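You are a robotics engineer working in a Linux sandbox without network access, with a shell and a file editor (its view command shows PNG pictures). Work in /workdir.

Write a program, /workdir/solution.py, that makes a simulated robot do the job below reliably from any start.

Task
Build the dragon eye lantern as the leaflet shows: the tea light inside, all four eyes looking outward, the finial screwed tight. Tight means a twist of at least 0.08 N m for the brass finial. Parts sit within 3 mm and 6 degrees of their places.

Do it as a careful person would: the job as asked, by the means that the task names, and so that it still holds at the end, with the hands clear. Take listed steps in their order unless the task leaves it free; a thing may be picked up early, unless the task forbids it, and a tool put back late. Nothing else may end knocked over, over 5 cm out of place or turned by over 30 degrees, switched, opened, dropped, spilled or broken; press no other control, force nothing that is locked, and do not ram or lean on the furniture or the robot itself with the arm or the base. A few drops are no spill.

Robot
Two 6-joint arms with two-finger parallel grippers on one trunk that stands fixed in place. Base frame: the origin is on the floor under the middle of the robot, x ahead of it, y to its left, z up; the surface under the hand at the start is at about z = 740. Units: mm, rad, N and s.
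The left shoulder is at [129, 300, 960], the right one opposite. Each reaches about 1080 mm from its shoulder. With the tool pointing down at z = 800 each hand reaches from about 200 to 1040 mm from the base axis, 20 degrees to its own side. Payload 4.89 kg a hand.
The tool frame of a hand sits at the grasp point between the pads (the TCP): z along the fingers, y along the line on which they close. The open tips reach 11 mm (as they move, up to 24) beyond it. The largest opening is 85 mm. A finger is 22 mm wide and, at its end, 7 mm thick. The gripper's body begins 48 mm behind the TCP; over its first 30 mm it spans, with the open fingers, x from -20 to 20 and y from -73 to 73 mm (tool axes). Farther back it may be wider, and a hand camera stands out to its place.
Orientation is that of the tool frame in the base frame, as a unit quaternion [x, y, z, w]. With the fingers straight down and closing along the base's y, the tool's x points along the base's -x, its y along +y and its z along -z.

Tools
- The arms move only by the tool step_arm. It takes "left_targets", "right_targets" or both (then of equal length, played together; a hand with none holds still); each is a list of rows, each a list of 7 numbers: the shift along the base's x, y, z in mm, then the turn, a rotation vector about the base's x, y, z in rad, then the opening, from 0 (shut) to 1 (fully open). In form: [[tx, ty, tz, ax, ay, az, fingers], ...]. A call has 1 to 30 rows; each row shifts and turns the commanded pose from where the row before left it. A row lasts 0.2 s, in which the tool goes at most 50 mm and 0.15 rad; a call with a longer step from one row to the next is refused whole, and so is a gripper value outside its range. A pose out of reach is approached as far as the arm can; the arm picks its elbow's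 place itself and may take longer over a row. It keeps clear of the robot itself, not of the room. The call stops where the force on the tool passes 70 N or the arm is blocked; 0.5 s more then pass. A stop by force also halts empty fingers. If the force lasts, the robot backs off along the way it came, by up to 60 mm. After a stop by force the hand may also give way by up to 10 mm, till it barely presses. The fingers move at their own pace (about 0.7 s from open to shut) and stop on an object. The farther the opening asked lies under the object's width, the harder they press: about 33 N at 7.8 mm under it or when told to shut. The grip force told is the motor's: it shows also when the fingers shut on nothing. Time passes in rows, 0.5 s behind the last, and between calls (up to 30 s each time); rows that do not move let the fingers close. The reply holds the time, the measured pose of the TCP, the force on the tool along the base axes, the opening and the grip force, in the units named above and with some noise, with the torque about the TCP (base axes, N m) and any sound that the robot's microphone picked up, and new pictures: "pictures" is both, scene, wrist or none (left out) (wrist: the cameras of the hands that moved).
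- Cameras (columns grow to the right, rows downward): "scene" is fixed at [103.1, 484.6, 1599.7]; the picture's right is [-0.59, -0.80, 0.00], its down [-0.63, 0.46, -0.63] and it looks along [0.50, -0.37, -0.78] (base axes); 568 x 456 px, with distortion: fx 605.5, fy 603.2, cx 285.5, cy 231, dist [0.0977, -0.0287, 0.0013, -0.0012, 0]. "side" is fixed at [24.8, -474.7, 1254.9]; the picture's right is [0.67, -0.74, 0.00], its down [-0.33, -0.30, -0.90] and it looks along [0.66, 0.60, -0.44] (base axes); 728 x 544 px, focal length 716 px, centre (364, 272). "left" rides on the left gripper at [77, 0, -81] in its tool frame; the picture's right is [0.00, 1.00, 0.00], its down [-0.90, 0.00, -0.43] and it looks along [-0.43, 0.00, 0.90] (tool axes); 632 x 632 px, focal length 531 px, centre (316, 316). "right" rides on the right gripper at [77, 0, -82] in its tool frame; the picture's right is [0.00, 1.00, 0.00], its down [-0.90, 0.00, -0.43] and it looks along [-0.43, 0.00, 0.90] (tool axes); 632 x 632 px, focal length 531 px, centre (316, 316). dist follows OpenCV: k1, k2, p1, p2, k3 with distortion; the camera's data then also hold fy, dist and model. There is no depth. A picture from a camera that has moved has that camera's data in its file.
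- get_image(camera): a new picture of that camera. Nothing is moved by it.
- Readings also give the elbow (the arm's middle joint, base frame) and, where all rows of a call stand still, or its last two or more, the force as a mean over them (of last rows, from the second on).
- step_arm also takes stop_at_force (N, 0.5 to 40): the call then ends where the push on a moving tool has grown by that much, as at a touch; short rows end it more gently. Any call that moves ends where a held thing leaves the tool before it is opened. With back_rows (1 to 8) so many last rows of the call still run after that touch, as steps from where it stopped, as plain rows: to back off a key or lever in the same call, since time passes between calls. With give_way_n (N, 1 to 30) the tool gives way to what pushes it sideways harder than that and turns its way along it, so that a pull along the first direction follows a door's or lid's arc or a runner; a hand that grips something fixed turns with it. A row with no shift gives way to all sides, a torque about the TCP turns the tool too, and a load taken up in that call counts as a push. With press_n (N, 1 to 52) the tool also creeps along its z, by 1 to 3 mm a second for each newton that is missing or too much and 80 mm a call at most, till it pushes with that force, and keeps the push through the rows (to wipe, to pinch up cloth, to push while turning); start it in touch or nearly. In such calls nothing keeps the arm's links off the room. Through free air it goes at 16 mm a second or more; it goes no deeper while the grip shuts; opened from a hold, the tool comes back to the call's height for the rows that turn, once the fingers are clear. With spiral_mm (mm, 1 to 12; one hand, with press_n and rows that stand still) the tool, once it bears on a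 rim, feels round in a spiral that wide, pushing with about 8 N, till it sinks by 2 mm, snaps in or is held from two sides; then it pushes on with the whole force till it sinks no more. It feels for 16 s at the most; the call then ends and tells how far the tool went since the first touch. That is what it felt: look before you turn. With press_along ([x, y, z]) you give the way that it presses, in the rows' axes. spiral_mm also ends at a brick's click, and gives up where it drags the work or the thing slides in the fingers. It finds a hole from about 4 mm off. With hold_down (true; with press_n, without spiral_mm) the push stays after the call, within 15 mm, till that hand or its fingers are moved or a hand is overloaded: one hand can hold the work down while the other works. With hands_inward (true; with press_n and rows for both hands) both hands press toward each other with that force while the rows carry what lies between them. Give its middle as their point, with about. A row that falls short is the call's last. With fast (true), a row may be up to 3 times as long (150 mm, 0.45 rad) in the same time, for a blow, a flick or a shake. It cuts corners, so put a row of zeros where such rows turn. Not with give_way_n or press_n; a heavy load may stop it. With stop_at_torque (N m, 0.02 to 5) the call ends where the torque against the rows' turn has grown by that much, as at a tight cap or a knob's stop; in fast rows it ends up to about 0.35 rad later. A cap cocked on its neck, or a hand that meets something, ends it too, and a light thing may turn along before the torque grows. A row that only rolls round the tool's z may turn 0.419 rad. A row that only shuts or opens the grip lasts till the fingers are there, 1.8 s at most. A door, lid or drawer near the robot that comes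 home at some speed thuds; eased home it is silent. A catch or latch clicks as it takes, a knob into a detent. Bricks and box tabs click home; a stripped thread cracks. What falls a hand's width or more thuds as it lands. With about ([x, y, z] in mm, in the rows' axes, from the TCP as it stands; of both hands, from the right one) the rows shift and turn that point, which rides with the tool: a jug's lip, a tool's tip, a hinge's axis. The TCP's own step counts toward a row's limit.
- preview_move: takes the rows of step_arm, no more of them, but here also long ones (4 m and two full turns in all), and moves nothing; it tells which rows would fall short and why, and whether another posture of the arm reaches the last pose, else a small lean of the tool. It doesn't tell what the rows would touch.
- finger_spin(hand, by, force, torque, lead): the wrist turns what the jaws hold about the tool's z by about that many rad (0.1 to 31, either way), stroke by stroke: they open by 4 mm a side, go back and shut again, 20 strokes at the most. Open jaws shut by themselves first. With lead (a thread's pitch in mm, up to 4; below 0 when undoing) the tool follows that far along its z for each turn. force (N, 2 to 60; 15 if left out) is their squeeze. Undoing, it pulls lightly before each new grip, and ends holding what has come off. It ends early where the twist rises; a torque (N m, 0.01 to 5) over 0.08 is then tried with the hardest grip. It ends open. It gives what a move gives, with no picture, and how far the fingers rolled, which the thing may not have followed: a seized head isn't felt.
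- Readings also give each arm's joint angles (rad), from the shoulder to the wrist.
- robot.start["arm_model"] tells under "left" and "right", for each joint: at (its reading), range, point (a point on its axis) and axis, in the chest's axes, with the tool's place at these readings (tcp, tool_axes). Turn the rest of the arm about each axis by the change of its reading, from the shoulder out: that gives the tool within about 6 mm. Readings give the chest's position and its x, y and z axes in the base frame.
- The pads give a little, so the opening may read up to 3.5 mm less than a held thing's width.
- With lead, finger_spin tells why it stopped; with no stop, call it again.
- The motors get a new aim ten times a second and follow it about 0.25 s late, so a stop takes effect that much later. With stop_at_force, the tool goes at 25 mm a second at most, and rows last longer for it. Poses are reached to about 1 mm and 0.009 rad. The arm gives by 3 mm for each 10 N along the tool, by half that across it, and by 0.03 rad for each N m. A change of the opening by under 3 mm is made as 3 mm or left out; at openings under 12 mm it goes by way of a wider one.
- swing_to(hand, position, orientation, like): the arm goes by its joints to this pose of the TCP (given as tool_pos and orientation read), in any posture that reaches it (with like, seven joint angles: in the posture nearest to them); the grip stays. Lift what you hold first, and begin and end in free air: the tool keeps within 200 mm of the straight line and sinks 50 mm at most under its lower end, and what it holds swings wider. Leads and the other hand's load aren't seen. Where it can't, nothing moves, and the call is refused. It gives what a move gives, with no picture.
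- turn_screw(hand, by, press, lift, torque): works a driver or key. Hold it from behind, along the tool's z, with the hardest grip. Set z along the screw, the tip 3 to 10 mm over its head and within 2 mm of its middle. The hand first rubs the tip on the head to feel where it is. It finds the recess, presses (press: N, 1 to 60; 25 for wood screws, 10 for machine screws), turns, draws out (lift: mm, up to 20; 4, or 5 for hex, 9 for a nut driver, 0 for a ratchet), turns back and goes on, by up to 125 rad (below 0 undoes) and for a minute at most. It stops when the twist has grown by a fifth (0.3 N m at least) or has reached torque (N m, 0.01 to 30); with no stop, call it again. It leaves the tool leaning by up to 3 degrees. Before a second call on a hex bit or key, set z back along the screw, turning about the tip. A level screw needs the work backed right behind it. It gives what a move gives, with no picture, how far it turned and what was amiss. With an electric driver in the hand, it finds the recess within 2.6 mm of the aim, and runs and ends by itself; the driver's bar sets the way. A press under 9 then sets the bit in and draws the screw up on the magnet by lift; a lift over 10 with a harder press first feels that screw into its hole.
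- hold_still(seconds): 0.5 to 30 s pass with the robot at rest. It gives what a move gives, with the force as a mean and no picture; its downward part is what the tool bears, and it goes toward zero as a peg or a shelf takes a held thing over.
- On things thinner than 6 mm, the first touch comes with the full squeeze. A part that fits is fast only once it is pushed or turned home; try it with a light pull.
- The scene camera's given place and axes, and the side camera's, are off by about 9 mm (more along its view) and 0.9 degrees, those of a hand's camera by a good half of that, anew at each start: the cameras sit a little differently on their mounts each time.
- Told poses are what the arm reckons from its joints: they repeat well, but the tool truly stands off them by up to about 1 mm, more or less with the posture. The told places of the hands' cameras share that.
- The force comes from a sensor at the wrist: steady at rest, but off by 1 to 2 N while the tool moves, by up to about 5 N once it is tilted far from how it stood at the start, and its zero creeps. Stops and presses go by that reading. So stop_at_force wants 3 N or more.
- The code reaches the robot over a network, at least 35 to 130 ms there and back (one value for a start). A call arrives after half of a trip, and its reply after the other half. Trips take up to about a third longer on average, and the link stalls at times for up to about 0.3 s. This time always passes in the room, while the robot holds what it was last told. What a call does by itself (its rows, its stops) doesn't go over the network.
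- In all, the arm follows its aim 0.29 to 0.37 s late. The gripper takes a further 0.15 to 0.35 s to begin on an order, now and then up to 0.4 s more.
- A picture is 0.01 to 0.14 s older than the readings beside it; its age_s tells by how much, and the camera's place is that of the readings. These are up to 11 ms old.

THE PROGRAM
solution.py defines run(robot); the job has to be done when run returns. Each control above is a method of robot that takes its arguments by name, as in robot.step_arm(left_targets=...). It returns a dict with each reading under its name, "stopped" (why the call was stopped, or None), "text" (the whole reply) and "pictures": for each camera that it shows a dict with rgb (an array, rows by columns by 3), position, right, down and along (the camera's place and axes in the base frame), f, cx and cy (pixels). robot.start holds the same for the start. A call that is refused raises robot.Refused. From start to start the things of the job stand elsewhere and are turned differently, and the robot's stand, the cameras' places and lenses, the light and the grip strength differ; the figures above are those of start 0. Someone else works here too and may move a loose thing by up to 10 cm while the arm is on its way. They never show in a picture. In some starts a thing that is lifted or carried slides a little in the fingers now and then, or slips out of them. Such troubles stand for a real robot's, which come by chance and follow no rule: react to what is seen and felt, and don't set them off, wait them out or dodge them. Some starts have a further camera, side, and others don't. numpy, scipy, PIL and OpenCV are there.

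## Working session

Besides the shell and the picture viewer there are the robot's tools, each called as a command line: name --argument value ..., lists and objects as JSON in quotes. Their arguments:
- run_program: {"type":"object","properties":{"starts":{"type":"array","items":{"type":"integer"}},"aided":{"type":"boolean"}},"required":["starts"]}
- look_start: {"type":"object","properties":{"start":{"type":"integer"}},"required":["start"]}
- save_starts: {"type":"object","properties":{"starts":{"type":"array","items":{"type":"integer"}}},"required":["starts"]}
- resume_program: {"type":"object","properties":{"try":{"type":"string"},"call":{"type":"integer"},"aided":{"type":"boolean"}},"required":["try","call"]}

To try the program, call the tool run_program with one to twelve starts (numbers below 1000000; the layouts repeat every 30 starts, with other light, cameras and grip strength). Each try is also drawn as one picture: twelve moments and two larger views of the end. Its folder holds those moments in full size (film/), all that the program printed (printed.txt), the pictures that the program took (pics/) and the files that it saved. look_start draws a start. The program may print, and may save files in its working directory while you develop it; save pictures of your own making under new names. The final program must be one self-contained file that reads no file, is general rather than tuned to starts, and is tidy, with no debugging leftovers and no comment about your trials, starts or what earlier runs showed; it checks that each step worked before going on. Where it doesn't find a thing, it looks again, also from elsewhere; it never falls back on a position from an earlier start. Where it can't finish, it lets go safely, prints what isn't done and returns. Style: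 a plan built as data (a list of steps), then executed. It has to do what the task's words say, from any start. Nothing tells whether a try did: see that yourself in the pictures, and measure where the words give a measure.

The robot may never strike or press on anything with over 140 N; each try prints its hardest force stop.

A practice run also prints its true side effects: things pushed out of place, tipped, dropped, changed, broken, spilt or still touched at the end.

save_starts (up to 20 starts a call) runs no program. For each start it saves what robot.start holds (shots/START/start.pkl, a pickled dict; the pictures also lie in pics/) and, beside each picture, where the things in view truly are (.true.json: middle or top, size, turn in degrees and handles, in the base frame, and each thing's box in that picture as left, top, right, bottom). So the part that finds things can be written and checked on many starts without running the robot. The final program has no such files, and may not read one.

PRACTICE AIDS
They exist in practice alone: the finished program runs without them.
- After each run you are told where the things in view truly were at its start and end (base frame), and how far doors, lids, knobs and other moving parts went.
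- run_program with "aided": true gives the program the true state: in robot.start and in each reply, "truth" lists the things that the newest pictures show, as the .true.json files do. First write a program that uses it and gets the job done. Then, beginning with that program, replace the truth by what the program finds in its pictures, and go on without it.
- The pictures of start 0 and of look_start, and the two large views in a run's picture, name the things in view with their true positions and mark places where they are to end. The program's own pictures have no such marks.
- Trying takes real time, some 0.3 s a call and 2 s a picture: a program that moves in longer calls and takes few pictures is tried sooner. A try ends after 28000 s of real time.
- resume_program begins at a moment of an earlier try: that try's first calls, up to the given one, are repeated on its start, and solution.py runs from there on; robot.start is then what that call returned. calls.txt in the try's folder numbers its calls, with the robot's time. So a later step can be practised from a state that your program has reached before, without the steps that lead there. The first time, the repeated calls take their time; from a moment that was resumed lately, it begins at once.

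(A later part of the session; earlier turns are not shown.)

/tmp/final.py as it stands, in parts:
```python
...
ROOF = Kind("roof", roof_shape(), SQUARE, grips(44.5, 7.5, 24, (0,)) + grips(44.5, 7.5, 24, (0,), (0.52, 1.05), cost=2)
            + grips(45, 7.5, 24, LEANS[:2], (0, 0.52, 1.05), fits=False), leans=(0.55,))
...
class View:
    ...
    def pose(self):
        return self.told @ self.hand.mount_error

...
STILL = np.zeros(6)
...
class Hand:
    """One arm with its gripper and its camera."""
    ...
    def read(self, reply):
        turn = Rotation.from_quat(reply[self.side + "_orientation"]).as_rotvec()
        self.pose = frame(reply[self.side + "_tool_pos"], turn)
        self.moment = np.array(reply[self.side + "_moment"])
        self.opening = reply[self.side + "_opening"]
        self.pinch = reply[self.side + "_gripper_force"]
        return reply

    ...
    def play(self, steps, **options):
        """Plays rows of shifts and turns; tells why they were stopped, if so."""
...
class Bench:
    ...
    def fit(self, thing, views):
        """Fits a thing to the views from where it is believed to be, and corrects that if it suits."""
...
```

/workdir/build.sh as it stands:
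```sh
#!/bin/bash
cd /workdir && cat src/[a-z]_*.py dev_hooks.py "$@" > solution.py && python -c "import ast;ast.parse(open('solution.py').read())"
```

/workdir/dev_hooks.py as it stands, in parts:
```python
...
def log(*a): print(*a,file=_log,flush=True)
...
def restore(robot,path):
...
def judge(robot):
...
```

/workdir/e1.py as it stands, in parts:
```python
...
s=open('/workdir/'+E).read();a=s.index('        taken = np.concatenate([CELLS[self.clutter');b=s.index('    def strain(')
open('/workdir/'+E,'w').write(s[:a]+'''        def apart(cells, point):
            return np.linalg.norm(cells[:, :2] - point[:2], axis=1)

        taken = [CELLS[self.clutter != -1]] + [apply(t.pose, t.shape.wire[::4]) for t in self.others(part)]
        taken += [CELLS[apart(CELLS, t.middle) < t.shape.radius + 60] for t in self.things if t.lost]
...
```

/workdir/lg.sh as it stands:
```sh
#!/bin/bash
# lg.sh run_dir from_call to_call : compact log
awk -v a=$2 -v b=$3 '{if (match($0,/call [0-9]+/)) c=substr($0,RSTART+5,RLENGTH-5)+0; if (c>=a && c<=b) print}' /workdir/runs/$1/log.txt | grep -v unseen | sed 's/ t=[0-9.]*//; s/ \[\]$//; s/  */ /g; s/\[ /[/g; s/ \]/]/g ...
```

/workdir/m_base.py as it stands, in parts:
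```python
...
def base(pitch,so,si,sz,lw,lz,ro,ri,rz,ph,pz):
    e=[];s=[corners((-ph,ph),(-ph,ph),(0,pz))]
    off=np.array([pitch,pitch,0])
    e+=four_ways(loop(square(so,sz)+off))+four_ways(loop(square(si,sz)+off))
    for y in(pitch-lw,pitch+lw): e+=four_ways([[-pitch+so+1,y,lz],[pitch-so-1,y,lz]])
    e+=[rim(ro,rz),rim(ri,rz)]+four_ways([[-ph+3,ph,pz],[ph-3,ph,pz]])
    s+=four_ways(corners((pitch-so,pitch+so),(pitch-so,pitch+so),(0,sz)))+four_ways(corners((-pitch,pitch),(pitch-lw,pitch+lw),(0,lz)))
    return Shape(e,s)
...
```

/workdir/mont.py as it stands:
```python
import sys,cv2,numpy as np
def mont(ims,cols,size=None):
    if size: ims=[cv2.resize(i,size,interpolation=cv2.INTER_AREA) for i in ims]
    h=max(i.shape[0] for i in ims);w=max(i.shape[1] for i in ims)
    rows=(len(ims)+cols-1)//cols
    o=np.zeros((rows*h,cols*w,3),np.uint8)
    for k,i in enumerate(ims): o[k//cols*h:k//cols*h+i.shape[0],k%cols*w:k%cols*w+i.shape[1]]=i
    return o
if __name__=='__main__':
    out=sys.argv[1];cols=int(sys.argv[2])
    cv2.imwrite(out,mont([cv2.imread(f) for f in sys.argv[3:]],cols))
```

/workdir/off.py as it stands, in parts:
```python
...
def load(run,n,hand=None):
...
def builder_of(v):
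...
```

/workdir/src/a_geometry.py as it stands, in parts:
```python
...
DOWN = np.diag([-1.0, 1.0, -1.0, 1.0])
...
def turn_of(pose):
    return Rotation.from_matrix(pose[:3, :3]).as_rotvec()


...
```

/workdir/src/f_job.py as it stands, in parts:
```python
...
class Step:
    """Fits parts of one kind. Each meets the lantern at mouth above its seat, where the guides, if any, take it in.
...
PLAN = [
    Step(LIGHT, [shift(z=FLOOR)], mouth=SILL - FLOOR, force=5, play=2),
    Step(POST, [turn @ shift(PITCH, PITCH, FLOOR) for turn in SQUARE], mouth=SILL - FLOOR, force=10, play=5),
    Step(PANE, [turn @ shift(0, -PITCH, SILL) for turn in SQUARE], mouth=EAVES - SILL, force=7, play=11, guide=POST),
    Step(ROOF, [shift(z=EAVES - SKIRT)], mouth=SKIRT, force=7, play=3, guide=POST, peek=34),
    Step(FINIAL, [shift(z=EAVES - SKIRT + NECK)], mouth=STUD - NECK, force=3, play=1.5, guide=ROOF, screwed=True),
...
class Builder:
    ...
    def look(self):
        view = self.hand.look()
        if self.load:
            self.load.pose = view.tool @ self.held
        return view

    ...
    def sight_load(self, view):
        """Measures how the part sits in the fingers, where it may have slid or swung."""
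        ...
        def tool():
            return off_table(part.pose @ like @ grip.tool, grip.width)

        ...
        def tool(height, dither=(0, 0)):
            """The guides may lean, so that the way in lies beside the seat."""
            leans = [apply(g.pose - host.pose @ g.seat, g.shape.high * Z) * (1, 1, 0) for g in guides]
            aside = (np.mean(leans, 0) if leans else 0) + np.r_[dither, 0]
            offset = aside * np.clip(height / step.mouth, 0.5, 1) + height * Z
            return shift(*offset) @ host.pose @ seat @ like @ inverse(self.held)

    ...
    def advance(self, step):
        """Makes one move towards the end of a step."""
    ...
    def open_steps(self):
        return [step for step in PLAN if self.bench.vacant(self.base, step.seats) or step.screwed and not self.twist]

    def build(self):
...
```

```bash
cd /workdir && ./lg.sh 038_start66 50 110 150; grep mount runs/038_start66/log.txt;  ./lg.sh 038_start66 167 218 150 | grep -E "feel|home|load"
```

```text
 look 16 call 50 at [554.64 111.97 892.54] rot [0.06 0.33 23.8]
 fit base n1015 e0.94 t0.95 c0.94 [-0.18 -0.55 0.1] [0. 0. -0.02]
 fit tea light n118 e0.97 t0.97 c0.90 [0.36 0.01 0.28] [-0.07 0.32 0.]
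== call 50 cpu=102
PICK post [510.69 -46. 751.67] rot [-0.06 -0.03 95.34] grip [0. 0. 88.41] rot [0. 0. 0.]
 look 17 call 52 at [510.7 -46.33 892.43] rot [-0.07 -0.36 5.42]
 fit post holder n258 e0.87 t0.88 c0.96 [-0.08 0.12 -0.01] [0. 0. -0.31]
 fit post n199 e0.93 t0.90 c1.00 [-0.19 0. 0.06] [-0.01 0.03 0.16]
 grip 7.0 call 56 p=[511.4 -45.4 840.8] F=[-0.1 0.7 0.2] M=[-0.09 -0.02 0.01] w=16.1 gf=33.4 stop=None
 look 18 call 59 at [511.83 -44.82 957.05] rot [-0.06 -0.16 5.28]
 load n282 e0.89 t0.75 c1.00 [-0.6 0.21 -0.06] [0.21 0.35 -0.07] held [0.49 0.26 88.9] rot [-0.24 0.33 0.07]
== call 59 cpu=103
PUT
 look 19 call 61 at [578.49 57.54 957.38] rot [-0.22 -0.21 -20.85]
 load n270 e0.93 t0.87 c0.97 [0.06 -0.35 -1.54] [-0.24 0.01 -0.03] held [0.32 -0.04 90.43] rot [-0.01 0.25 0.1]
 fit base n778 e0.95 t0.94 c0.98 [0.41 0.1 0.08] [0. 0. 0.03]
 look 20 call 64 at [578.92 57.23 867.81] rot [-0.25 -0.23 -20.82]
 load n270 e0.96 t0.95 c1.00 [-0.08 -0.02 -0.14] [0. 0.12 -0.01] held [0.39 -0.09 90.57] rot [0.03 0.37 0.11]
 fit base n887 e0.91 t0.92 c0.98 [0.14 -0.06 -0.08] [0. 0. 0.]
 home [-0.11 0.06 -0.16] [0.34 0.28 -0.16] [-0.14 0.29 -0.]
 feel 10N to 832.4 call 69 p=[578.6 57.6 855.2] F=[0.8 0. -0.8] M=[-0.01 0.09 0.] w=16.1 gf=33.7 stop=row 9 : touch
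 look 21 call 70 at [578.95 57.41 855.22] rot [-0.21 -0.17 -20.81]
 load n253 e0.97 t0.95 c0.99 [-0.47 0.17 -0.09] [0.13 0.34 0.] held [0.89 -0.1 90.66] rot [0.03 0.74 0.11]
 look 22 call 73 at [578.8 57.49 959.09] rot [0.1 -0.73 -20.83]
 load n269 e0.97 t0.94 c0.96 [0.51 -0.2 -0.02] [-0.11 -0.25 -0.01] held [0.35 -0.1 90.68] rot [0.04 0.47 0.11]
 fit base n760 e0.94 t0.92 c0.96 [-0.28 0. 0.04] [0. 0. 0.03]
 look 23 call 76 at [578.38 57.3 867.27] rot [0.13 -0.72 -20.84]
 load n269 e0.95 t0.93 c1.00 [-0.12 0.02 -0.1] [0.02 0.12 -0.] held [0.47 -0.13 90.78] rot [0.07 0.58 0.12]
 fit base n888 e0.91 t0.92 c0.98 [0.04 0.13 -0.18] [0. 0. -0.01]
 home [0.71 0.28 -0.53] [0.51 0.07 -0.53] [0.13 -0.13 -0.02]
 feel 11N to 832.3 call 81 p=[578. 57.7 855.] F=[0.1 0.2 -0.8] M=[-0.04 0.1 0.01] w=16.1 gf=33.4 stop=row 9 : touch
 look 24 call 82 at [578.2 57.52 855.29] rot [0.11 -0.65 -20.82]
 load n252 e0.96 t0.95 c1.00 [-0.4 0.14 -0.] [0.09 0.23 -0.] held [0.9 -0.14 90.78] rot [0.07 0.83 0.12]
 look 25 call 85 at [577.71 56.79 958.5] rot [0.12 -0.74 -20.83]
 load n269 e0.98 t0.95 c0.96 [0.49 -0.17 0.] [-0.09 -0.27 -0.01] held [0.38 -0.12 90.79] rot [0.06 0.55 0.13]
 fit base n767 e0.94 t0.93 c0.97 [0.08 -0.08 0.11] [0. 0. 0.07]
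 look 26 call 88 at [578.16 57.42 866.77] rot [-0.28 -0.42 -20.84]
 load n269 e0.94 t0.92 c0.99 [-0.13 0.03 -0.05] [0.02 0.09 -0.] held [0.51 -0.14 90.83] rot [0.07 0.64 0.13]
 fit base n886 e0.90 t0.91 c0.99 [0.21 -0.07 0.08] [0. 0. -0.]
 home [-0.04 0.53 -1.46] [0.31 0.76 -1.46] [-0.14 0.22 -0.11]
 feel 12N to 832.6 call 93 p=[579.1 58.3 855.8] F=[-0.3 0. 1.] M=[-0.07 0.11 0.03] w=16.1 gf=33.5 stop=row 9 : touch
 look 27 call 94 at [579.27 58.09 855.69] rot [-0.32 -0.35 -20.82]
 load n252 e0.97 t0.95 c0.99 [-0.36 0.13 0.04] [0.07 0.19 0.] held [0.9 -0.14 90.79] rot [0.07 0.85 0.13]
 look 28 call 97 at [578.18 57.58 958.79] rot [0.08 -0.95 -20.84]
 load n269 e0.97 t0.94 c0.95 [0.44 -0.15 0.02] [-0.09 -0.25 -0.01] held [0.43 -0.13 90.77] rot [0.06 0.58 0.14]
 fit base n759 e0.95 t0.94 c0.97 [-0.36 0.16 -0.02] [0. 0. -0.01]
 look 29 call 100 at [578.01 56.85 866.78] rot [0.1 -0.87 -20.35]
 load n269 e0.96 t0.94 c0.98 [-0.1 0.03 -0.] [0.02 0.05 -0.] held [0.53 -0.13 90.77] rot [0.06 0.63 0.14]
 fit base n881 e0.89 t0.90 c1.00 [0.35 -0.22 0.04] [0. 0. 0.]
 home [-0.24 0.06 -0.62] [-0.52 0.03 -0.62] [0.02 -0.18 0.44]
 feel 13N to 832.6 call 105 p=[577.7 57.2 842.5] F=[0.7 0.8 0.] M=[-0.02 0. 0.01] w=16.1 gf=33.7 stop=row 18 : touch
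 grip 24 call 106 p=[577.5 57.1 842.4] F=[0.5 0.7 0.3] M=[-0.11 0.07 0.01] w=24.0 gf=0.0 stop=None
 grip 85.0 call 109 p=[577. 57.1 892.4] F=[-0.2 0. -0.3] M=[-0.01 -0.05 -0.01] w=85.2 gf=0.0 stop=None
 look 30 call 110 at [577.34 57.05 892.47] rot [0.16 -0.88 -20.34]
 fit base n861 e0.92 t0.92 c0.98 [-0.06 0.08 -0.09] [0. 0. 0.02]
 fit post n194 e0.94 t0.93 c0.95 [-0.25 -0.12 0.] [0.02 0.27 -0.03]
== call 110 cpu=105
PICK post [558.58 -41.43 751.49] rot [-0.25 -0.1 95.03] grip [0. 0. 88.41] rot [0. 0. 0.]
mount [ 0.6  -0.63 13.48] rot [-0.23 -0.44  0.85] wall 604
 load n279 e0.92 t0.84 c0.97 [-0.3 0.22 -0.26] [0.2 0.31 -0.06] held [0.64 0.24 89.67] rot [-0.23 0.29 0.06]
 load n279 e0.95 t0.91 c0.98 [-0.03 -0.02 -0.11] [0.02 0.07 -0.03] held [0.66 0.21 89.79] rot [-0.22 0.37 0.09]
 load n279 e0.95 t0.93 c0.99 [-0.09 -0.07 -0.01] [-0.05 0.07 -0.03] held [0.72 0.11 89.8] rot [-0.15 0.41 0.12]
 home [0.25 0.1 -1.18] [0.45 -0.1 -1.18] [0.13 0.13 0.04]
 feel 10N to 831.7 call 177 p=[530. 165.6 854.1] F=[0. 0.2 -0.3] M=[-0.01 0.05 0.02] w=16.1 gf=35.1 stop=row 9 : touch
 load n253 e0.95 t0.92 c0.99 [-0.5 0.06 0.03] [0.01 0.29 -0.03] held [1.21 -0.01 89.77] rot [-0.06 0.68 0.15]
 load n272 e0.91 t0.80 c0.99 [0.06 -0.06 -0.07] [-0.03 0.01 -0.02] held [1.13 -0.04 89.84] rot [-0.02 0.68 0.17]
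 load n272 e0.95 t0.94 c0.99 [0.21 -0.13 0.02] [-0.09 -0.12 -0.03] held [0.89 -0.09 89.82] rot [0.02 0.53 0.2]
 home [0.16 -0.36 1.84] [0.28 -0.32 1.84] [-0.03 0.08 0.]
 feel 11N to 832.0 call 189 p=[529.3 165.1 854.1] F=[0.4 0.6 -0.7] M=[0.04 0.1 0.02] w=16.1 gf=34.8 stop=row 9 : touch
 load n253 e0.95 t0.94 c0.99 [-0.42 0.15 -0.04] [0.1 0.27 -0.01] held [1.33 -0.1 89.87] rot [0.03 0.82 0.21]
 load n272 e0.93 t0.85 c0.99 [0.3 -0.13 -0.01] [-0.07 -0.15 -0.01] held [1. -0.11 89.88] rot [0.04 0.65 0.22]
 load n267 e0.95 t0.91 c0.99 [0.05 -0.03 -2.17] [-0.03 -0.08 -0.02] held [0.98 -0.13 92.05] rot [0.03 0.57 0.24]
 home [0.12 -0.36 -0.59] [-0.25 -0.22 -0.59] [-0.08 -0.23 -0.06]
 feel 12N to 833.7 call 201 p=[529.8 166. 857.1] F=[-0.3 0. 0.5] M=[-0.06 0.05 0.01] w=16.1 gf=35.3 stop=row 9 : touch
 load n249 e0.96 t0.96 c0.99 [-0.42 0.13 -0.06] [0.08 0.27 -0.01] held [1.42 -0.15 92.1] rot [0.05 0.84 0.25]
 load n266 e0.96 t0.95 c1.00 [0.36 -0.14 0.07] [-0.09 -0.23 -0.] held [1.03 -0.16 92.03] rot [0.05 0.6 0.26]
 load n267 e0.96 t0.94 c0.99 [0.01 -0. 0.02] [-0. -0.02 -0.01] held [1.01 -0.15 92.01] rot [0.05 0.58 0.26]
 home [0.02 0.17 -0.68] [0.13 -0.32 -0.68] [0.3 0.07 0.05]
 feel 13N to 833.8 call 213 p=[529.4 164.7 843.8] F=[-0.1 0.5 1.5] M=[-0.03 -0.07 0.02] w=16.1 gf=35.1 stop=row 17 : touch
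```

```bash
cd /workdir && export OMP_NUM_THREADS=1 && cat > tmp.py <<'E'
exec(open('off.py').read())
import re
for d in sorted(glob.glob('runs/038_*')+glob.glob('runs/035_*')):
    L=open(d+'/log.txt').read().split('\n');kind=None;last=None;out=[];first=False
    for i,l in enumerate(L):
        if l.startswith('PICK'): kind=l.split()[1]
        if l.startswith('PUT'): first=True
        m=re.match(r'\s+look (\d+)',l)
        if m: last=int(m[1])
        if l.strip().startswith('home') and kind=='post' and first:
            first=False
            v=load(d,last);b=builder_of(v)
            b.sight_load(v);b.bench.fit(b.base,[v])
            T=v.d['truth'];tb=[t for t in T if t['name']=='lantern base'][0]
            tp=min((t for t in T if t['name']=='grooved post'),key=lambda t:np.linalg.norm(t['centre']-b.load.middle))
            R=v.tool[:3,:3].T
            ep=R@(b.load.middle-tp['centre']);eb=R@np.r_[b.base.pose[:2,3]-tb['centre'][:2],0]
            ok='row 9 ' not in L[i+1]
            home=R@np.array([float(x) for x in re.findall(r'-?\d+\.\d*',l)[:3]])
            out.append(f"{(ep-eb)[0]:.1f},{(ep-eb)[1]:.1f},{ep[2]:.1f} h{home[0]:.1f},{home[1]:.1f}{'' if ok else ' X'}")
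    print(d[9:],v.hand.mount_error[:3,3].round(1),' | '.join(out))
E
python tmp.py
```

```text
start54 [ 5.3 -1.2 -1.9] -0.6,-0.6,0.8 h0.2,0.6 | -0.1,-0.4,-0.3 h-0.4,0.7 | 0.5,-0.6,0.3 h0.5,0.4 | -0.1,-0.0,0.5 h-0.3,0.1
start55 [ 3.2 -2.5  9. ] -0.0,-0.0,0.7 h-0.1,-0.3 | 0.5,0.4,0.7 h-0.5,0.3 X | -0.5,0.1,0.6 h-0.2,0.1 X | -0.6,0.4,0.5 h-0.2,-0.1
start56 [ 3.  -3.2  0.1] -0.7,0.9,0.1 h0.4,0.5 | -0.5,-0.2,0.6 h-0.0,0.1 | -1.3,0.8,-0.2 h0.4,0.2 | -0.6,0.0,0.8 h0.5,0.3
start57 [-2.3 -1.8  6.2] -0.6,-0.2,0.1 h0.5,-0.4 | -0.6,-0.5,0.3 h0.5,0.3 X | -0.4,-0.7,0.1 h0.1,-0.4 | -0.1,-0.2,-0.2 h-1.0,-0.2
start58 [-1.9  1.4 -2.2] -0.1,-0.9,0.6 h0.6,0.7 | -0.2,-0.0,0.3 h0.2,-0.3 | -0.4,-0.6,1.3 h0.0,-0.3 | -0.6,-0.3,2.1 h-0.4,-0.3
start59 [ -1.1  -3.  -10.1] 0.8,-0.9,-0.1 h-0.1,-0.1 | 0.3,0.3,-0.3 h0.4,0.1 | 0.3,-0.7,0.3 h0.0,0.2 | -0.2,-0.0,-0.0 h-0.1,0.1
start60 [-0.8 -2.4  8. ] 0.3,0.2,0.3 h-0.3,-0.3 X | -0.1,1.0,-0.1 h-0.1,0.3 | -0.4,0.1,0.5 h0.0,0.1 | 0.6,0.8,0.1 h0.2,-0.1
start61 [-2.5 -3.3 -4.7] -0.3,-0.2,0.3 h0.1,-0.0 | -0.3,-0.3,-0.3 h-0.6,0.2 | -0.9,-0.1,0.6 h-0.1,-0.1 | -0.2,-0.8,0.3 h-0.2,-0.3
start62 [-0.3 -4.1 -4. ] -0.4,-0.8,0.3 h0.2,0.4 | -0.6,0.1,-0.2 h0.4,0.2 | -0.2,-0.7,0.3 h0.5,-0.7 | 0.4,0.6,0.3 h0.2,-0.3
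start63 [ 1.5  0.1 -3. ] -1.3,0.3,0.2 h-0.3,-0.4 | -1.4,-0.5,0.7 h0.0,0.0 | -0.6,0.3,0.2 h0.0,0.1 | -0.8,-0.6,0.9 h0.6,-0.1
start64 [ 2.6 -3.5 13.7] -0.4,-0.3,0.6 h-0.6,-0.1 X | 0.1,-0.6,0.7 h-0.9,0.2 | 0.2,-0.4,0.1 h-0.2,0.5 | -0.2,-0.8,0.3 h-0.1,-0.2
start65 [ 3.2  0.9 -4.2] 0.4,-0.6,0.4 h0.3,-0.0 | -0.2,-0.2,0.1 h0.7,-0.5 | -0.4,-0.2,0.7 h0.3,0.4 | -0.2,-0.7,0.2 h-0.1,0.1
start66 [ 0.6 -0.6 13.5] 0.2,-0.6,-0.2 h0.1,0.0 X | -0.1,0.4,0.5 h0.3,0.5 | -0.6,-0.7,0.4 h0.5,0.4 | -0.4,0.3,0.7 h-0.2,0.2 X
start67 [0.4 2.4 5.2] -1.0,1.4,0.9 h0.2,-0.1 | -0.8,-0.1,0.9 h0.1,0.1 X | 0.2,0.5,0.6 h-0.3,0.1 | 0.4,-0.0,0.2 h0.2,-0.4
start68 [-2.7 -0.4 -1.3] 0.2,-0.1,1.0 h-0.0,-0.2 | -0.6,0.5,-0.1 h-0.8,0.0 | 0.5,-0.2,-0.1 h-0.0,1.1 | -0.1,0.2,-0.2 h-0.4,0.5
start69 [-1.8  3.5 -6.3] -0.2,1.3,0.3 h0.7,0.4 | 0.1,-0.1,-0.3 h-0.7,-0.2 | -1.3,0.6,-0.1 h-0.2,0.5 | -0.6,-0.0,0.4 h-0.0,-0.0
start70 [ 2.2 -0.9 -4.7] -0.7,-0.9,0.7 h0.6,-0.2 | -0.7,-0.8,1.0 h0.4,-0.0 | -0.4,-0.2,-0.5 h-0.3,0.3 | 0.3,-0.6,0.3 h-0.7,-0.6
start71 [ 0.  -1.7 -2.9] -0.0,0.4,0.3 h-0.1,0.3 | -0.0,0.8,-0.3 h-0.4,-0.0 | -0.4,0.4,-0.1 h-0.2,-0.0 | 0.7,-0.4,-0.8 h0.1,-0.6
start72 [0.4 1.1 6. ] 0.0,0.6,0.3 h0.4,-0.0 | 0.0,-0.1,0.6 h0.1,-0.1 | -0.7,0.8,1.2 h0.7,-0.0 | 0.3,-0.3,0.7 h0.5,-0.5
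start73 [  2.3  -5.1 -12.6] -0.8,-0.1,-0.3 h-0.3,-0.3 | 0.3,0.5,0.1 h0.0,0.2 | -0.5,0.2,0.8 h0.0,-0.1 | 0.3,0.5,-0.6 h-0.0,-0.2
start74 [-1.9  3.7 -0.1] -0.6,0.1,0.5 h-0.1,-0.2 | -0.5,0.5,0.9 h0.5,-0.1 | 0.1,-0.6,-0.2 h-0.2,-0.9 | 0.1,0.7,0.5 h-0.0,0.4
start75 [-3.6  1.1  7.7] -0.3,0.5,0.7 h0.0,0.1 | -0.1,0.2,0.1 h0.3,0.3 | 0.2,0.6,0.2 h0.6,-0.4 | -1.2,0.3,1.3 h-0.3,0.3
start76 [ -2.2  -2.6 -12. ] -1.0,0.3,1.0 h-0.1,-0.4 | 0.2,0.5,0.9 h-0.3,-0.4 X | -0.0,0.5,0.7 h-0.4,-0.2 | 0.4,0.9,0.0 h-0.2,0.7
start77 [-3.8  6.9  2.9] -0.6,-0.3,0.2 h-0.3,-0.5 X | -0.7,0.4,0.9 h-0.1,-0.1 | 0.4,-0.2,0.7 h-0.4,-0.2 | 0.9,-0.4,0.2 h-0.3,0.2 X
```

```bash
cd /workdir && cat > x_res.py <<'E'
def run(robot):
    b=restore(robot,'/workdir/runs/038_start66/s_0059.pkl')
    h=b.hand;_feel=Hand.feel
    def feel(s,legs,force):
        if force<10: return _feel(s,legs,force)
        for k in range(20):
            s.play([np.r_[0,0,-1.,0,0,0],STILL,STILL]);r=s.reply
            print(k,s.pose[:3,3].round(1),np.degrees(turn_of(s.pose@DOWN)).round(1),s.force,s.moment)
            if s.force[2]>30: break
        raise SystemExit
    Hand.feel=feel
    try: b.advance(b.open_steps()[0])
    except SystemExit: pass
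    b.look()
E
./build.sh x_res.py
```

```text
(no output)
```

resume_program --try "038_start66" --call 59 --aided true

```text
start 66: the program ran to its end; ended at 184 s after 31 calls; force stops 0; side effects: lantern post is still touched; picture: runs/039_start66/film.png
truly, at the start (base frame, mm): lantern base middle [554.0, 111.0, 754.0], turned 159.0 degrees; electric tea light middle [482.0, -194.0, 761.0], turned -114.0 degrees; grooved post middle [511.0, -45.0, 802.0], turned -85.0 degrees; eye pane middle [500.0, 279.0, 793.0], turned -67.0 degrees; grooved post middle [559.0, -41.0, 802.0], turned -85.0 degrees; eye pane middle [546.0, 299.0, 793.0], turned -67.0 degrees; grooved post middle [607.0, -36.0, 802.0], turned -85.0 degrees; eye pane middle [591.0, 319.0, 793.0], turned -67.0 degrees; grooved post middle [655.0, -32.0, 802.0], turned -85.0 degrees; eye pane middle [637.0, 339.0, 793.0], turned -67.0 degrees; lantern roof middle [621.0, -169.0, 772.0], turned 176.0 degrees; brass finial middle [498.0, 436.0, 755.0], turned 103.0 degrees; post holder middle [583.0, -38.0, 753.0], turned -85.0 degrees; pane holder middle [574.0, 311.0, 753.0], turned -67.0 degrees; leaflet middle [826.0, 90.0, 873.0], turned -95.0 degrees; spacer pillar middle [580.0, -365.0, 776.0], turned -90.0 degrees
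truly, at the end (base frame, mm): lantern base middle [554.0, 111.0, 754.0], turned 159.0 degrees; electric tea light middle [554.0, 111.0, 773.0], turned -50.0 degrees; grooved post middle [578.0, 57.0, 802.0], turned -111.0 degrees; eye pane middle [500.0, 279.0, 793.0], turned -67.0 degrees; grooved post middle [559.0, -41.0, 802.0], turned -85.0 degrees; eye pane middle [546.0, 299.0, 793.0], turned -67.0 degrees; grooved post middle [607.0, -36.0, 802.0], turned -85.0 degrees; eye pane middle [591.0, 319.0, 793.0], turned -67.0 degrees; grooved post middle [655.0, -32.0, 802.0], turned -85.0 degrees; eye pane middle [637.0, 339.0, 793.0], turned -67.0 degrees; lantern roof middle [621.0, -169.0, 772.0], turned 176.0 degrees; brass finial middle [498.0, 436.0, 755.0], turned 103.0 degrees; post holder middle [583.0, -38.0, 753.0], turned -85.0 degrees; leaflet middle [826.0, 90.0, 873.0], turned -95.0 degrees; pane holder middle [574.0, 311.0, 753.0], turned -67.0 degrees; thick washer middle [528.0, -494.0, 759.0], turned -90.0 degrees
0 [578.6  57.2 860.4] [ -0.1  -0.2 -20.8] [0.2 0.2 0. ] [-0.03  0.03  0.01]
1 [578.6  57.2 859.3] [ -0.1  -0.2 -20.8] [0.4 0.8 0. ] [-0.12  0.06  0.01]
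2 [578.6  57.2 859.4] [ -0.1  -0.2 -20.8] [ 0.1  0.6 -0.3] [-0.11  0.02  0.01]
3 [578.5  57.2 858.5] [ -0.1  -0.2 -20.8] [0.1 0.8 0.2] [-0.12  0.03  0.01]
4 [578.3  57.2 856.9] [ -0.1  -0.2 -20.8] [ 0.2  0.4 -0.5] [-0.06  0.03  0.02]
5 [578.2  57.3 855.9] [ -0.1  -0.2 -20.8] [ 0.5  0.5 -0.6] [-0.08  0.06  0.01]
6 [578.5  57.3 854.7] [ -0.1  -0.2 -20.8] [ 0.3  0.6 -0.4] [0.   0.05 0.02]
7 [578.2  57.6 853.4] [ -0.1  -0.2 -20.8] [-0.2  0.2 -0.8] [ 0.   -0.02  0.01]
8 [578.2  57.6 852.2] [ -0.1  -0.2 -20.8] [-0.3  0.4 -0.8] [-0.03 -0.03  0.02]
9 [578.3  57.5 851.2] [ -0.1  -0.2 -20.8] [-0.2  0.4 -0.9] [-0.05 -0.03  0.01]
10 [578.3  57.5 851.3] [ -0.1  -0.2 -20.8] [ 0.   0.3 -0.8] [-0.03 -0.01  0.01]
11 [578.2  57.5 850.2] [ -0.1  -0.2 -20.8] [ 0.   0.3 -0.6] [-0.05  0.    0.01]
12 [578.3  57.5 849. ] [ -0.1  -0.2 -20.8] [-0.4  0.1 -0.4] [-0.02 -0.05  0.  ]
13 [578.4  57.6 847.9] [ -0.1  -0.2 -20.8] [-0.4  0.3 -0.2] [-0.06 -0.06  0.  ]
14 [578.2  57.7 846.8] [ -0.1  -0.2 -20.8] [ 0.3 -0.3 -0.1] [0.03 0.04 0.01]
15 [578.4  57.5 845.7] [ -0.1  -0.2 -20.8] [ 0.   0.1 -0.3] [-0.03 -0.01  0.  ]
16 [578.2  57.5 844.6] [ -0.1  -0.2 -20.8] [ 0.4  0.6 -0.2] [-0.1   0.06  0.01]
17 [578.3  57.5 843.4] [ -0.1  -0.2 -20.8] [-0.2  0.1  0.1] [-0.03 -0.02  0.01]
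18 [578.1  57.4 842.5] [ -0.1  -0.2 -20.8] [ 0.  -0.2  0. ] [0.01 0.01 0.01]
19 [578.1  57.4 842.4] [ -0.1  -0.2 -20.8] [-0.1  0.   2.6] [0.01 0.02 0.02]
```

```bash
cd /workdir && ./lg.sh 038_start76 23 140 150 | grep -E "feel|home|==|PICK"; ./lg.sh 035_start60 23 70 150 | grep -E "feel|home|==|PICK"; grep -n "== call" runs/038_start67/log.txt | head -7
```

```text
== call 23 cpu=84
PICK tea light [401.65 36.92 740.08] rot [0. 0. -10.29] grip [0. 0. 29.29] rot [0. 0. 0.]
== call 35 cpu=86
 home [0.64 -0.38 -0.48] [0.67 -0.4 -0.48] [0.05 0.06 0.05]
 feel 5N to 772.4 call 45 p=[569. 138.7 782.5] F=[0.2 0.7 0.4] M=[-0.09 0.04 0.01] w=37.2 gf=11.3 stop=row 12 : touch
 home [-0.33 0.07 0.89] [-0.36 0.24 0.9] [-0.34 -0.07 0.07]
 feel 6N to 772.2 call 57 p=[568.9 139.4 782.3] F=[-0.2 0.6 0.3] M=[-0.1 -0.04 0.] w=37.2 gf=10.5 stop=row 14 : touch
 home [-0.13 -0.19 -0.19] [-0.24 -0.15 -0.19] [-0.07 -0.22 0.07]
 feel 7N to 774.0 call 69 p=[569.4 139.5 781.4] F=[-0.1 1. 0.2] M=[-0.17 -0.03 0.03] w=37.2 gf=10.4 stop=row 16 : touch
== call 74 cpu=95
PICK post [528.88 -31.4 751.88] rot [-0.05 -0.03 -68.85] grip [0. 0. 88.41] rot [0. 0. 0.]
== call 83 cpu=97
 home [0.03 -0.43 0.98] [0.15 -0.75 0.98] [0.21 0.07 0.09]
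 feel 10N to 831.7 call 93 p=[613.5 178.3 852.8] F=[0.2 1.2 -1.7] M=[-0.07 -0.08 0.] w=16.0 gf=18.4 stop=row 10 : touch
 home [0.67 -0.44 1.06] [1.07 0.05 1.07] [-0.32 0.25 0.06]
 feel 11N to 832.1 call 105 p=[613.5 178.5 853.1] F=[-0.4 0.8 -0.8] M=[-0.09 -0.11 0.01] w=16.0 gf=18.8 stop=row 10 : touch
 home [-0.31 0.52 1.45] [-0.1 0.59 1.45] [-0.05 0.13 0.09]
 feel 12N to 832.1 call 117 p=[613.8 178.9 840.1] F=[0. 0.5 -0.1] M=[-0.11 -0.08 0.02] w=16.0 gf=18.2 stop=row 20 : touch
== call 122 cpu=105
PICK post [573.75 -12.95 751.94] rot [-0.08 -0.19 -68.74] grip [0. 0. 88.41] rot [0. 0. 0.]
== call 131 cpu=106
 home [0.25 -0.44 -0.33] [0.17 -0.41 -0.33] [-0.02 -0.05 0.16]
== call 23 cpu=53
PICK tea light [468.34 -157.43 739.99] rot [0. 0. -3.45] grip [0. 0. 29.29] rot [0. 0. 0.]
== call 35 cpu=55
 home [0.12 0.3 -1.26] [-0.04 0.32 -1.26] [-0.04 -0.33 -0.02]
 feel 5N to 772.2 call 45 p=[654.2 229.5 782.1] F=[0.1 0.1 0.7] M=[0.02 0.01 0.] w=37.2 gf=6.9 stop=row 13 : touch
 home [-0.04 0.42 0.43] [-0.02 0.49 0.43] [-0.15 0.04 0.1]
 feel 6N to 772.7 call 57 p=[654.4 229.5 782.] F=[1.1 0.4 0.] M=[-0.03 0.14 0.02] w=37.2 gf=7.0 stop=row 15 : touch
== call 62 cpu=60
PICK post [458.32 60.45 752.03] rot [0.02 -0.16 -84.84] grip [0. 0. 88.41] rot [0. 0. 0.]
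41:== call 23 t=58.5 cpu=105
50:== call 35 t=109.7 cpu=106
65:== call 50 t=135.6 cpu=107
73:== call 59 t=150.8 cpu=107
88:== call 74 t=176.2 cpu=107
96:== call 83 t=191.2 cpu=108
141:== call 134 t=273.3 cpu=112
```

```bash
cd /workdir && cat > x_res.py <<'E'
def run(robot):
    global DITHERS
    b=restore(robot,'/workdir/runs/038_start66/s_0059.pkl')
    h=b.hand;_feel=Hand.feel;k=[0];res={0:[],1:[],2:[]}
    DITHERS=[(0,0)]*18
    def way_in(self,lift):
        k[0]+=1
        inside,pace=[(11,1.2),(7,1.2),(8,0.7)][k[0]%3]
        return [(inside, pace), (min(inside, lift + 4), 8), (-10, 1.2)]
    Step.way_in=way_in
    def feel(s,legs,force):
        if force<10: return _feel(s,legs,force)
        r=_feel(s,legs,10);res[k[0]%3].append(round(s.pose[2,3]-legs[-1][0][2,3]-10));return r
    Hand.feel=feel
    PLAN[1].play=-100
    try: b.advance(b.open_steps()[0])
    except Trouble as t: print(t)
    print(res)
E
./build.sh x_res.py
```

```text
(no output)
```

resume_program --try "038_start66" --call 59

```text
start 66: the program ran to its end; ended at 480 s after 217 calls; force stops 0; side effects: lantern post is still touched; picture: runs/040_start66/film.png
truly, at the start (base frame, mm): lantern base middle [554.0, 111.0, 754.0], turned 159.0 degrees; electric tea light middle [482.0, -194.0, 761.0], turned -114.0 degrees; grooved post middle [511.0, -45.0, 802.0], turned -85.0 degrees; eye pane middle [500.0, 279.0, 793.0], turned -67.0 degrees; grooved post middle [559.0, -41.0, 802.0], turned -85.0 degrees; eye pane middle [546.0, 299.0, 793.0], turned -67.0 degrees; grooved post middle [607.0, -36.0, 802.0], turned -85.0 degrees; eye pane middle [591.0, 319.0, 793.0], turned -67.0 degrees; grooved post middle [655.0, -32.0, 802.0], turned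 -85.0 degrees; eye pane middle [637.0, 339.0, 793.0], turned -67.0 degrees; lantern roof middle [621.0, -169.0, 772.0], turned 176.0 degrees; brass finial middle [498.0, 436.0, 755.0], turned 103.0 degrees; post holder middle [583.0, -38.0, 753.0], turned -85.0 degrees; pane holder middle [574.0, 311.0, 753.0], turned -67.0 degrees; leaflet middle [826.0, 90.0, 873.0], turned -95.0 degrees; spacer pillar middle [580.0, -365.0, 776.0], turned -90.0 degrees
truly, at the end (base frame, mm): lantern base middle [554.0, 111.0, 754.0], turned 160.0 degrees; electric tea light middle [555.0, 111.0, 773.0], turned -50.0 degrees; grooved post middle [579.0, 57.0, 828.0], turned -110.0 degrees; eye pane middle [500.0, 279.0, 793.0], turned -67.0 degrees; grooved post middle [559.0, -41.0, 802.0], turned -85.0 degrees; eye pane middle [546.0, 299.0, 793.0], turned -67.0 degrees; grooved post middle [607.0, -36.0, 802.0], turned -85.0 degrees; eye pane middle [591.0, 319.0, 793.0], turned -67.0 degrees; grooved post middle [655.0, -32.0, 802.0], turned -85.0 degrees; eye pane middle [637.0, 339.0, 793.0], turned -67.0 degrees; lantern roof middle [621.0, -169.0, 772.0], turned 176.0 degrees; brass finial middle [498.0, 436.0, 755.0], turned 103.0 degrees; post holder middle [583.0, -38.0, 753.0], turned -85.0 degrees; leaflet middle [826.0, 90.0, 873.0], turned -95.0 degrees; pane holder middle [574.0, 311.0, 753.0], turned -67.0 degrees; thick washer middle [528.0, -494.0, 759.0], turned -90.0 degrees
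the post does not go in
{0: [0, 2, 0, 13, 0, 0], 1: [0, 0, 0, 13, 13, 13], 2: [0, 13, 0, 13, 0, 13]}
```

```bash
cd /workdir && grep -E "home|feel 10" runs/040_start66/log.txt | paste - - | sed 's/  */ /g; s/t=[0-9.]*//; s/w=.*stop=//; s/feel 10N to//' | cut -c1-190; grep -E "load" runs/040_start66/log.txt | tail -8 | cut -c1-150
```

```text
 home [ 0.03 -0.06 -1.12] [ 0.34 -0.33 -1.12] [0.17 0.2 0.06]	  830.7 call 70  p=[578.4 57.2 841. ] F=[0.8 0.2 0.2] M=[-0.04 0.08 0.02] row 20 : touch []
 home [ 0.29 -0.33 -1.24] [ 0.3 -0.1 -1.24] [-0.15 0.01 -0.06]	  830.7 call 82  p=[578.3 57.7 840.9] F=[0. 0.1 1.1] M=[0.04 0.06 0. ] row 25 : touch []
 home [-0.05 -0.23 -1.1 ] [-0.01 -0.15 -1.1 ] [-0.05 0.02 -0.11]	  830.7 call 94  p=[578.3 57.6 841. ] F=[ 0.4 -0.2 0.2] M=[0. 0.04 0.01] row 17 : touch []
 home [-0.39 0.35 -0.95] [-0.39 0.42 -0.95] [-0.05 0. 0.34]	  830.5 call 106  p=[578.6 57.6 840.8] F=[ 0.1 0.3 -0.2] M=[-0.05 0.01 0.02] row 20 : touch []
 home [ 0.9 0.5 -0.64] [ 1.02 0.18 -0.64] [ 0.21 0.08 -0.14]	  830.7 call 118  p=[578.5 57.6 853.9] F=[-0.1 0. 0.2] M=[-0.03 0.04 0.04] row 16 : touch []
 home [-0.26 -0.22 -1.34] [-0.31 -0.5 -1.34] [ 0.18 -0.03 -0.15]	  830.4 call 130  p=[578.5 57.1 842.7] F=[0.2 0.4 1.4] M=[-0.06 0.03 0.02] row 14 : touch []
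 home [ 0.12 0.34 -0.46] [-0.11 0.23 -0.46] [ 0.07 -0.14 -0.18]	  832.7 call 142  p=[578.2 57.5 842.8] F=[-0.1 0.2 0.7] M=[-0.02 0. 0.02] row 20 : touch []
 home [ 0.07 -0.17 -0.43] [ 0.59 0.3 -0.43] [-0.29 0.33 -0.24]	  832.6 call 154  p=[578.9 57.7 842.8] F=[0.1 0.2 0.7] M=[0. 0.03 0.02] row 25 : touch []
 home [-0.3 0.13 0.69] [-0.61 -0.03 0.69] [ 0.1 -0.19 0.22]	  834.1 call 166  p=[578.5 57.2 843.9] F=[0.5 0.6 0.2] M=[-0.1 0.16 0.02] row 18 : touch []
 home [-0.28 -0.12 -0.07] [-0.08 0.35 -0.07] [-0.3 0.13 0.17]	  833.9 call 178  p=[578.6 57.4 856.9] F=[0.1 0.4 0.2] M=[-0.03 0.03 0.02] row 11 : touch []
 home [ 0.55 -0.48 -0.36] [ 0.41 -1.08 -0.36] [ 0.37 -0.08 0.21]	  833.8 call 190  p=[578.5 56.4 857. ] F=[-0.2 0.2 0. ] M=[0. 0.01 0.02] row 15 : touch []
 home [-0.39 -0.21 -0.52] [-0.14 0.05 -0.52] [-0.16 0.15 -0.34]	  833.7 call 202  p=[578.4 57.4 856.7] F=[0.1 0.2 0.5] M=[0.07 0.04 0.02] row 9 : touch []
 home [-0.25 -0.09 -0.19] [-0.37 0.23 -0.2 ] [-0.2 -0.08 0.16]	  833.7 call 214  p=[578.3 57. 856.5] F=[0. 0.2 0.1] M=[-0.03 0.04 0.03] row 11 : touch []
 home [-0.82 0.3 -1.09] [-1.06 0.09 -1.09] [ 0.13 -0.15 0.16]	  834.0 call 226  p=[578.4 57.3 843.7] F=[-0.1 -0.2 0.3] M=[0.03 0.05 0.04] row 25 : touch []
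 home [ 0.15 -0.15 -1.36] [ 0.68 -0.31 -1.36] [0.1 0.33 0.15]	  833.6 call 238  p=[579.3 57.2 843.9] F=[-0.3 0.5 1.6] M=[-0.05 0.01 0.02] row 16 : touch []
 home [ 0.2 0.37 -1.43] [ 0.41 0.44 -1.43] [-0.04 0.13 0.09]	  833.6 call 250  p=[579.1 57.7 856.4] F=[-0.5 -0.2 -0.9] M=[0. 0.06 0.03] row 10 : touch []
 home [ 0.69 -0.54 -1.03] [ 0.43 -0.41 -1.03] [-0.08 -0.16 0.04]	  833.3 call 262  p=[578.8 57.3 856.7] F=[0. 0.6 1.1] M=[-0.03 0.08 0.02] row 14 : touch []
 home [ 0.31 0.05 -0.24] [ 0.13 0.16 -0.24] [-0.07 -0.11 -0.01]	  833.8 call 274  p=[578.9 57.5 843.7] F=[-0.3 0.3 0.4] M=[-0.01 0.06 0.02] row 17 : touch []
    load n270 e0.92 t0.83 c0.98 [-0.12  0.04 -0.02] [ 0.02  0.07 -0.  ] held [ 1.57 -0.14 91.86] rot [0.04 1.16 0.23]
    load n251 e0.95 t0.90 c0.99 [-0.22  0.08 -0.04] [ 0.06  0.16 -0.01] held [ 1.8  -0.14 91.89] rot [0.05 1.33 0.23]
    load n270 e0.95 t0.89 c0.99 [ 0.3  -0.11 -0.02] [-0.05 -0.14 -0.02] held [ 1.49 -0.14 91.92] rot [0.05 1.18 0.26]
    load n270 e0.93 t0.84 c0.99 [-0.08  0.04  0.01] [ 0.02  0.03 -0.01] held [ 1.58 -0.13 91.91] rot [0.04 1.22 0.27]
    load n252 e0.97 t0.94 c0.99 [-0.33  0.13 -0.07] [ 0.09  0.24 -0.01] held [ 1.93 -0.12 91.97] rot [0.04 1.47 0.28]
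    load n270 e0.97 t0.93 c0.99 [ 0.41 -0.17 -0.04] [-0.08 -0.2  -0.02] held [ 1.49 -0.14 92.01] rot [0.04 1.25 0.3 ]
    load n270 e0.90 t0.83 c0.99 [-0.08  0.02  0.05] [-0.    0.02 -0.02] held [ 1.57 -0.14 91.96] rot [0.05 1.27 0.32]
    load n221 e0.96 t0.94 c1.00 [-0.42  0.18 -0.06] [ 0.12  0.29 -0.01] held [ 2.03 -0.12 92.01] rot [0.03 1.58 0.32]
```

```bash
cd /workdir && cat > x_res.py <<'E'
def run(robot):
    b=restore(robot,'/workdir/runs/038_start73/s_0242.pkl')
    for g in ROOF.grips: g.fits=True
    b.build()
    judge(robot)
E
./build.sh x_res.py
```

```text
(no output)
```

resume_program --try "038_start73" --call 242 --aided true

```text
start 73: the program ran to its end; ended at 771 s after 123 calls; force stops 0; side effects: none; picture: runs/041_start73/film.png
truly, at the start (base frame, mm): lantern base middle [596.0, 119.0, 754.0], turned -84.0 degrees; electric tea light middle [572.0, -167.0, 761.0], turned 74.0 degrees; grooved post middle [581.0, -28.0, 802.0], turned -94.0 degrees; eye pane middle [557.0, 354.0, 793.0], turned -101.0 degrees; grooved post middle [629.0, -32.0, 802.0], turned -94.0 degrees; eye pane middle [607.0, 344.0, 793.0], turned -101.0 degrees; grooved post middle [677.0, -35.0, 802.0], turned -94.0 degrees; eye pane middle [656.0, 335.0, 793.0], turned -101.0 degrees; grooved post middle [725.0, -39.0, 802.0], turned -94.0 degrees; eye pane middle [705.0, 325.0, 793.0], turned -101.0 degrees; lantern roof middle [810.0, -167.0, 772.0], turned -1.0 degrees; brass finial middle [712.0, 197.0, 755.0], turned 105.0 degrees; pane holder middle [637.0, 338.0, 753.0], turned -101.0 degrees; post holder middle [653.0, -34.0, 753.0], turned -94.0 degrees; spacer pillar middle [630.0, -365.0, 776.0], turned -90.0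 degrees; nylon bush middle [578.0, -356.0, 761.0], turned -90.0 degrees
truly, at the end (base frame, mm): lantern base middle [596.0, 119.0, 754.0], turned -84.0 degrees; grooved post middle [550.0, 156.0, 802.0], turned -84.0 degrees; eye pane middle [600.0, 73.0, 809.0], turned 6.0 degrees; grooved post middle [642.0, 81.0, 802.0], turned -84.0 degrees; grooved post middle [558.0, 73.0, 802.0], turned -84.0 degrees; eye pane middle [551.0, 114.0, 809.0], turned -85.0 degrees; lantern roof middle [596.0, 118.0, 877.0], turned 5.0 degrees; brass finial middle [596.0, 118.0, 914.0], turned 93.0 degrees; post holder middle [653.0, -34.0, 753.0], turned -94.0 degrees; leaflet middle [879.0, 194.0, 873.0], turned -94.0 degrees; pane holder middle [636.0, 338.0, 753.0], turned -101.0 degrees; thick washer middle [578.0, -494.0, 759.0], turned -90.0 degrees; thick washer middle [578.0, -448.0, 759.0], turned -90.0 degrees; nylon bush middle [578.0, -402.0, 761.0], turned -90.0 degrees; nylon bush middle [578.0, -356.0, 761.0], turned -90.0 degrees; centring pin middle [630.0, -485.0, 768.0], turned -90.0 degrees
The lantern is built; the finial took a twist of 0.23 N m.
```

```bash
cd /workdir && ./lg.sh 041_start73 242 275 150; grep JUDGE runs/041_start73/log.txt
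```

```text
== call 243 cpu=0
PICK roof [808.86 -167.39 740.11] rot [0. 0. -1.45] grip [-2.65 -4.62 62.22] rot [9.02 -15.58 59.69]
 look 0 call 245 at [803.17 -164.98 895.29] rot [-4.81 -17.07 -30.84]
 fit roof n451 e0.71 t0.66 c1.00 [0.35 0.28 -0.25] [0. 0. -0.04]
 look 1 call 248 at [804.52 -164.02 840.4] rot [-4.81 -17.13 -30.85]
 fit roof n549 e0.71 t0.67 c1.00 [0.47 0.02 -0.07] [0. 0. 0.03]
 grip 15.0 call 252 p=[804.9 -164.1 802.] F=[0. -0.2 0.9] M=[-0.06 0.12 -0.03] w=23.7 gf=33.7 stop=None
 look 2 call 255 at [804.87 -164.16 930.37] rot [-4.78 -17.06 -30.84]
 load n509 e0.77 t0.77 c0.96 [-0.46 0.27 -0.16] [0.15 0.1 -0.19] held [13.55 -0.01 61.1] rot [9.07 15.76 59.88]
== call 255 cpu=6
PUT
 look 3 call 257 at [618.61 107.36 942.72] rot [-3.83 -16.88 -23.81]
 load n507 e0.75 t0.75 c0.95 [0.06 -0.03 -0.04] [0.01 -0.03 0.04] held [13.5 -0.01 61.17] rot [9.03 15.75 59.85]
 fit base n217 e0.65 t0.65 c0.96 [-0.04 0.3 -0.08] [0. 0. 0.05]
 fit post n181 e0.96 t0.95 c0.78 [-0.22 -0.06 0.02] [0.08 -0.06 -0.06]
 fit post n78 e0.71 t0.76 c1.00 [-0. 0.17 0.] [0.03 0.16 -0.15]
 look 4 call 260 at [589.23 121.25 923.46] rot [-3.84 -16.9 -23.81]
 load n508 e0.75 t0.76 c0.98 [0. -0. 0.01] [-0.02 -0.04 -0.01] held [13.49 -0.01 61.16] rot [9.01 15.71 59.86]
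 fit base n254 e0.82 t0.84 c1.00 [0.2 0.25 -0.02] [0. 0. -0.06]
 fit post n106 e0.99 t0.97 c0.96 [-0.16 -0.07 -0.] [0.02 -0.12 -0.05]
 fit post n100 e0.89 t0.92 c0.98 [-0.2 0.1 -0.] [-0.06 -0.43 -0.15]
 home [0.09 -0.28 -0.09] [0.22 -0.2 -0.08] [-0.07 0.11 -0.08]
 feel 7N to 897.8 call 265 p=[591. 120.9 905.9] F=[0.4 -0.3 0.9] M=[0.09 0.07 -0.04] w=23.7 gf=33.9 stop=row 16 : touch
 grip 32 call 266 p=[590.9 121. 905.9] F=[0.4 -0.2 0.6] M=[0.04 0.08 -0.05] w=32.0 gf=0.0 stop=None
 grip 85.0 call 269 p=[590.6 121.2 945.6] F=[-0.2 0.2 0.2] M=[-0.02 -0.01 -0.06] w=85.2 gf=0.0 stop=None
 look 5 call 270 at [590.44 121.16 946.39] rot [-3.71 -17.19 -23.79]
 fit base n187 e0.81 t0.83 c1.00 [0.15 -0.23 0.] [0. 0. 0.01]
 fit roof n548 e0.78 t0.79 c0.99 [-0.19 0.27 0.07] [0.05 -0.16 0.16]
 fit post n64 e0.99 t0.98 c0.94 [-0.14 -0.08 -0.] [0.11 -0.18 0.]
 fit post n47 e0.89 t0.92 c1.00 [-0.18 0.09 -0.] [-0.01 -0.26 -0.04]
== call 270 cpu=16
PICK finial [711.03 196.73 740.06] rot [0. 0. 17.19] grip [0. 0. 26.07] rot [0. 0. 0.]
 look 6 call 272 at [710.01 196.52 892.94] rot [-0.37 0.16 -12.61]
 fit finial n79 e0.99 t0.99 c0.98 [-0.17 -0.06 -0.08] [0. 0. -0.01]
 look 7 call 275 at [710.73 196.31 802.86] rot [-0.36 0.15 -12.64]
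 fit finial n120 e0.94 t0.95 c0.91 [-0.29 0.25 -0.06] [0. 0. -0.]
JUDGE light 1.1/0/0, post 0.4/0/0, post 0.4/0/0, post 0.6/0/0, post 0.6/0/0, pane 1.2/0/0, pane 2.1/0/0, pane 1.2/0/0, pane 1.1/-1/0, roof 1.1/-1/0, inial 1.4/-0/0 cpu=20
```

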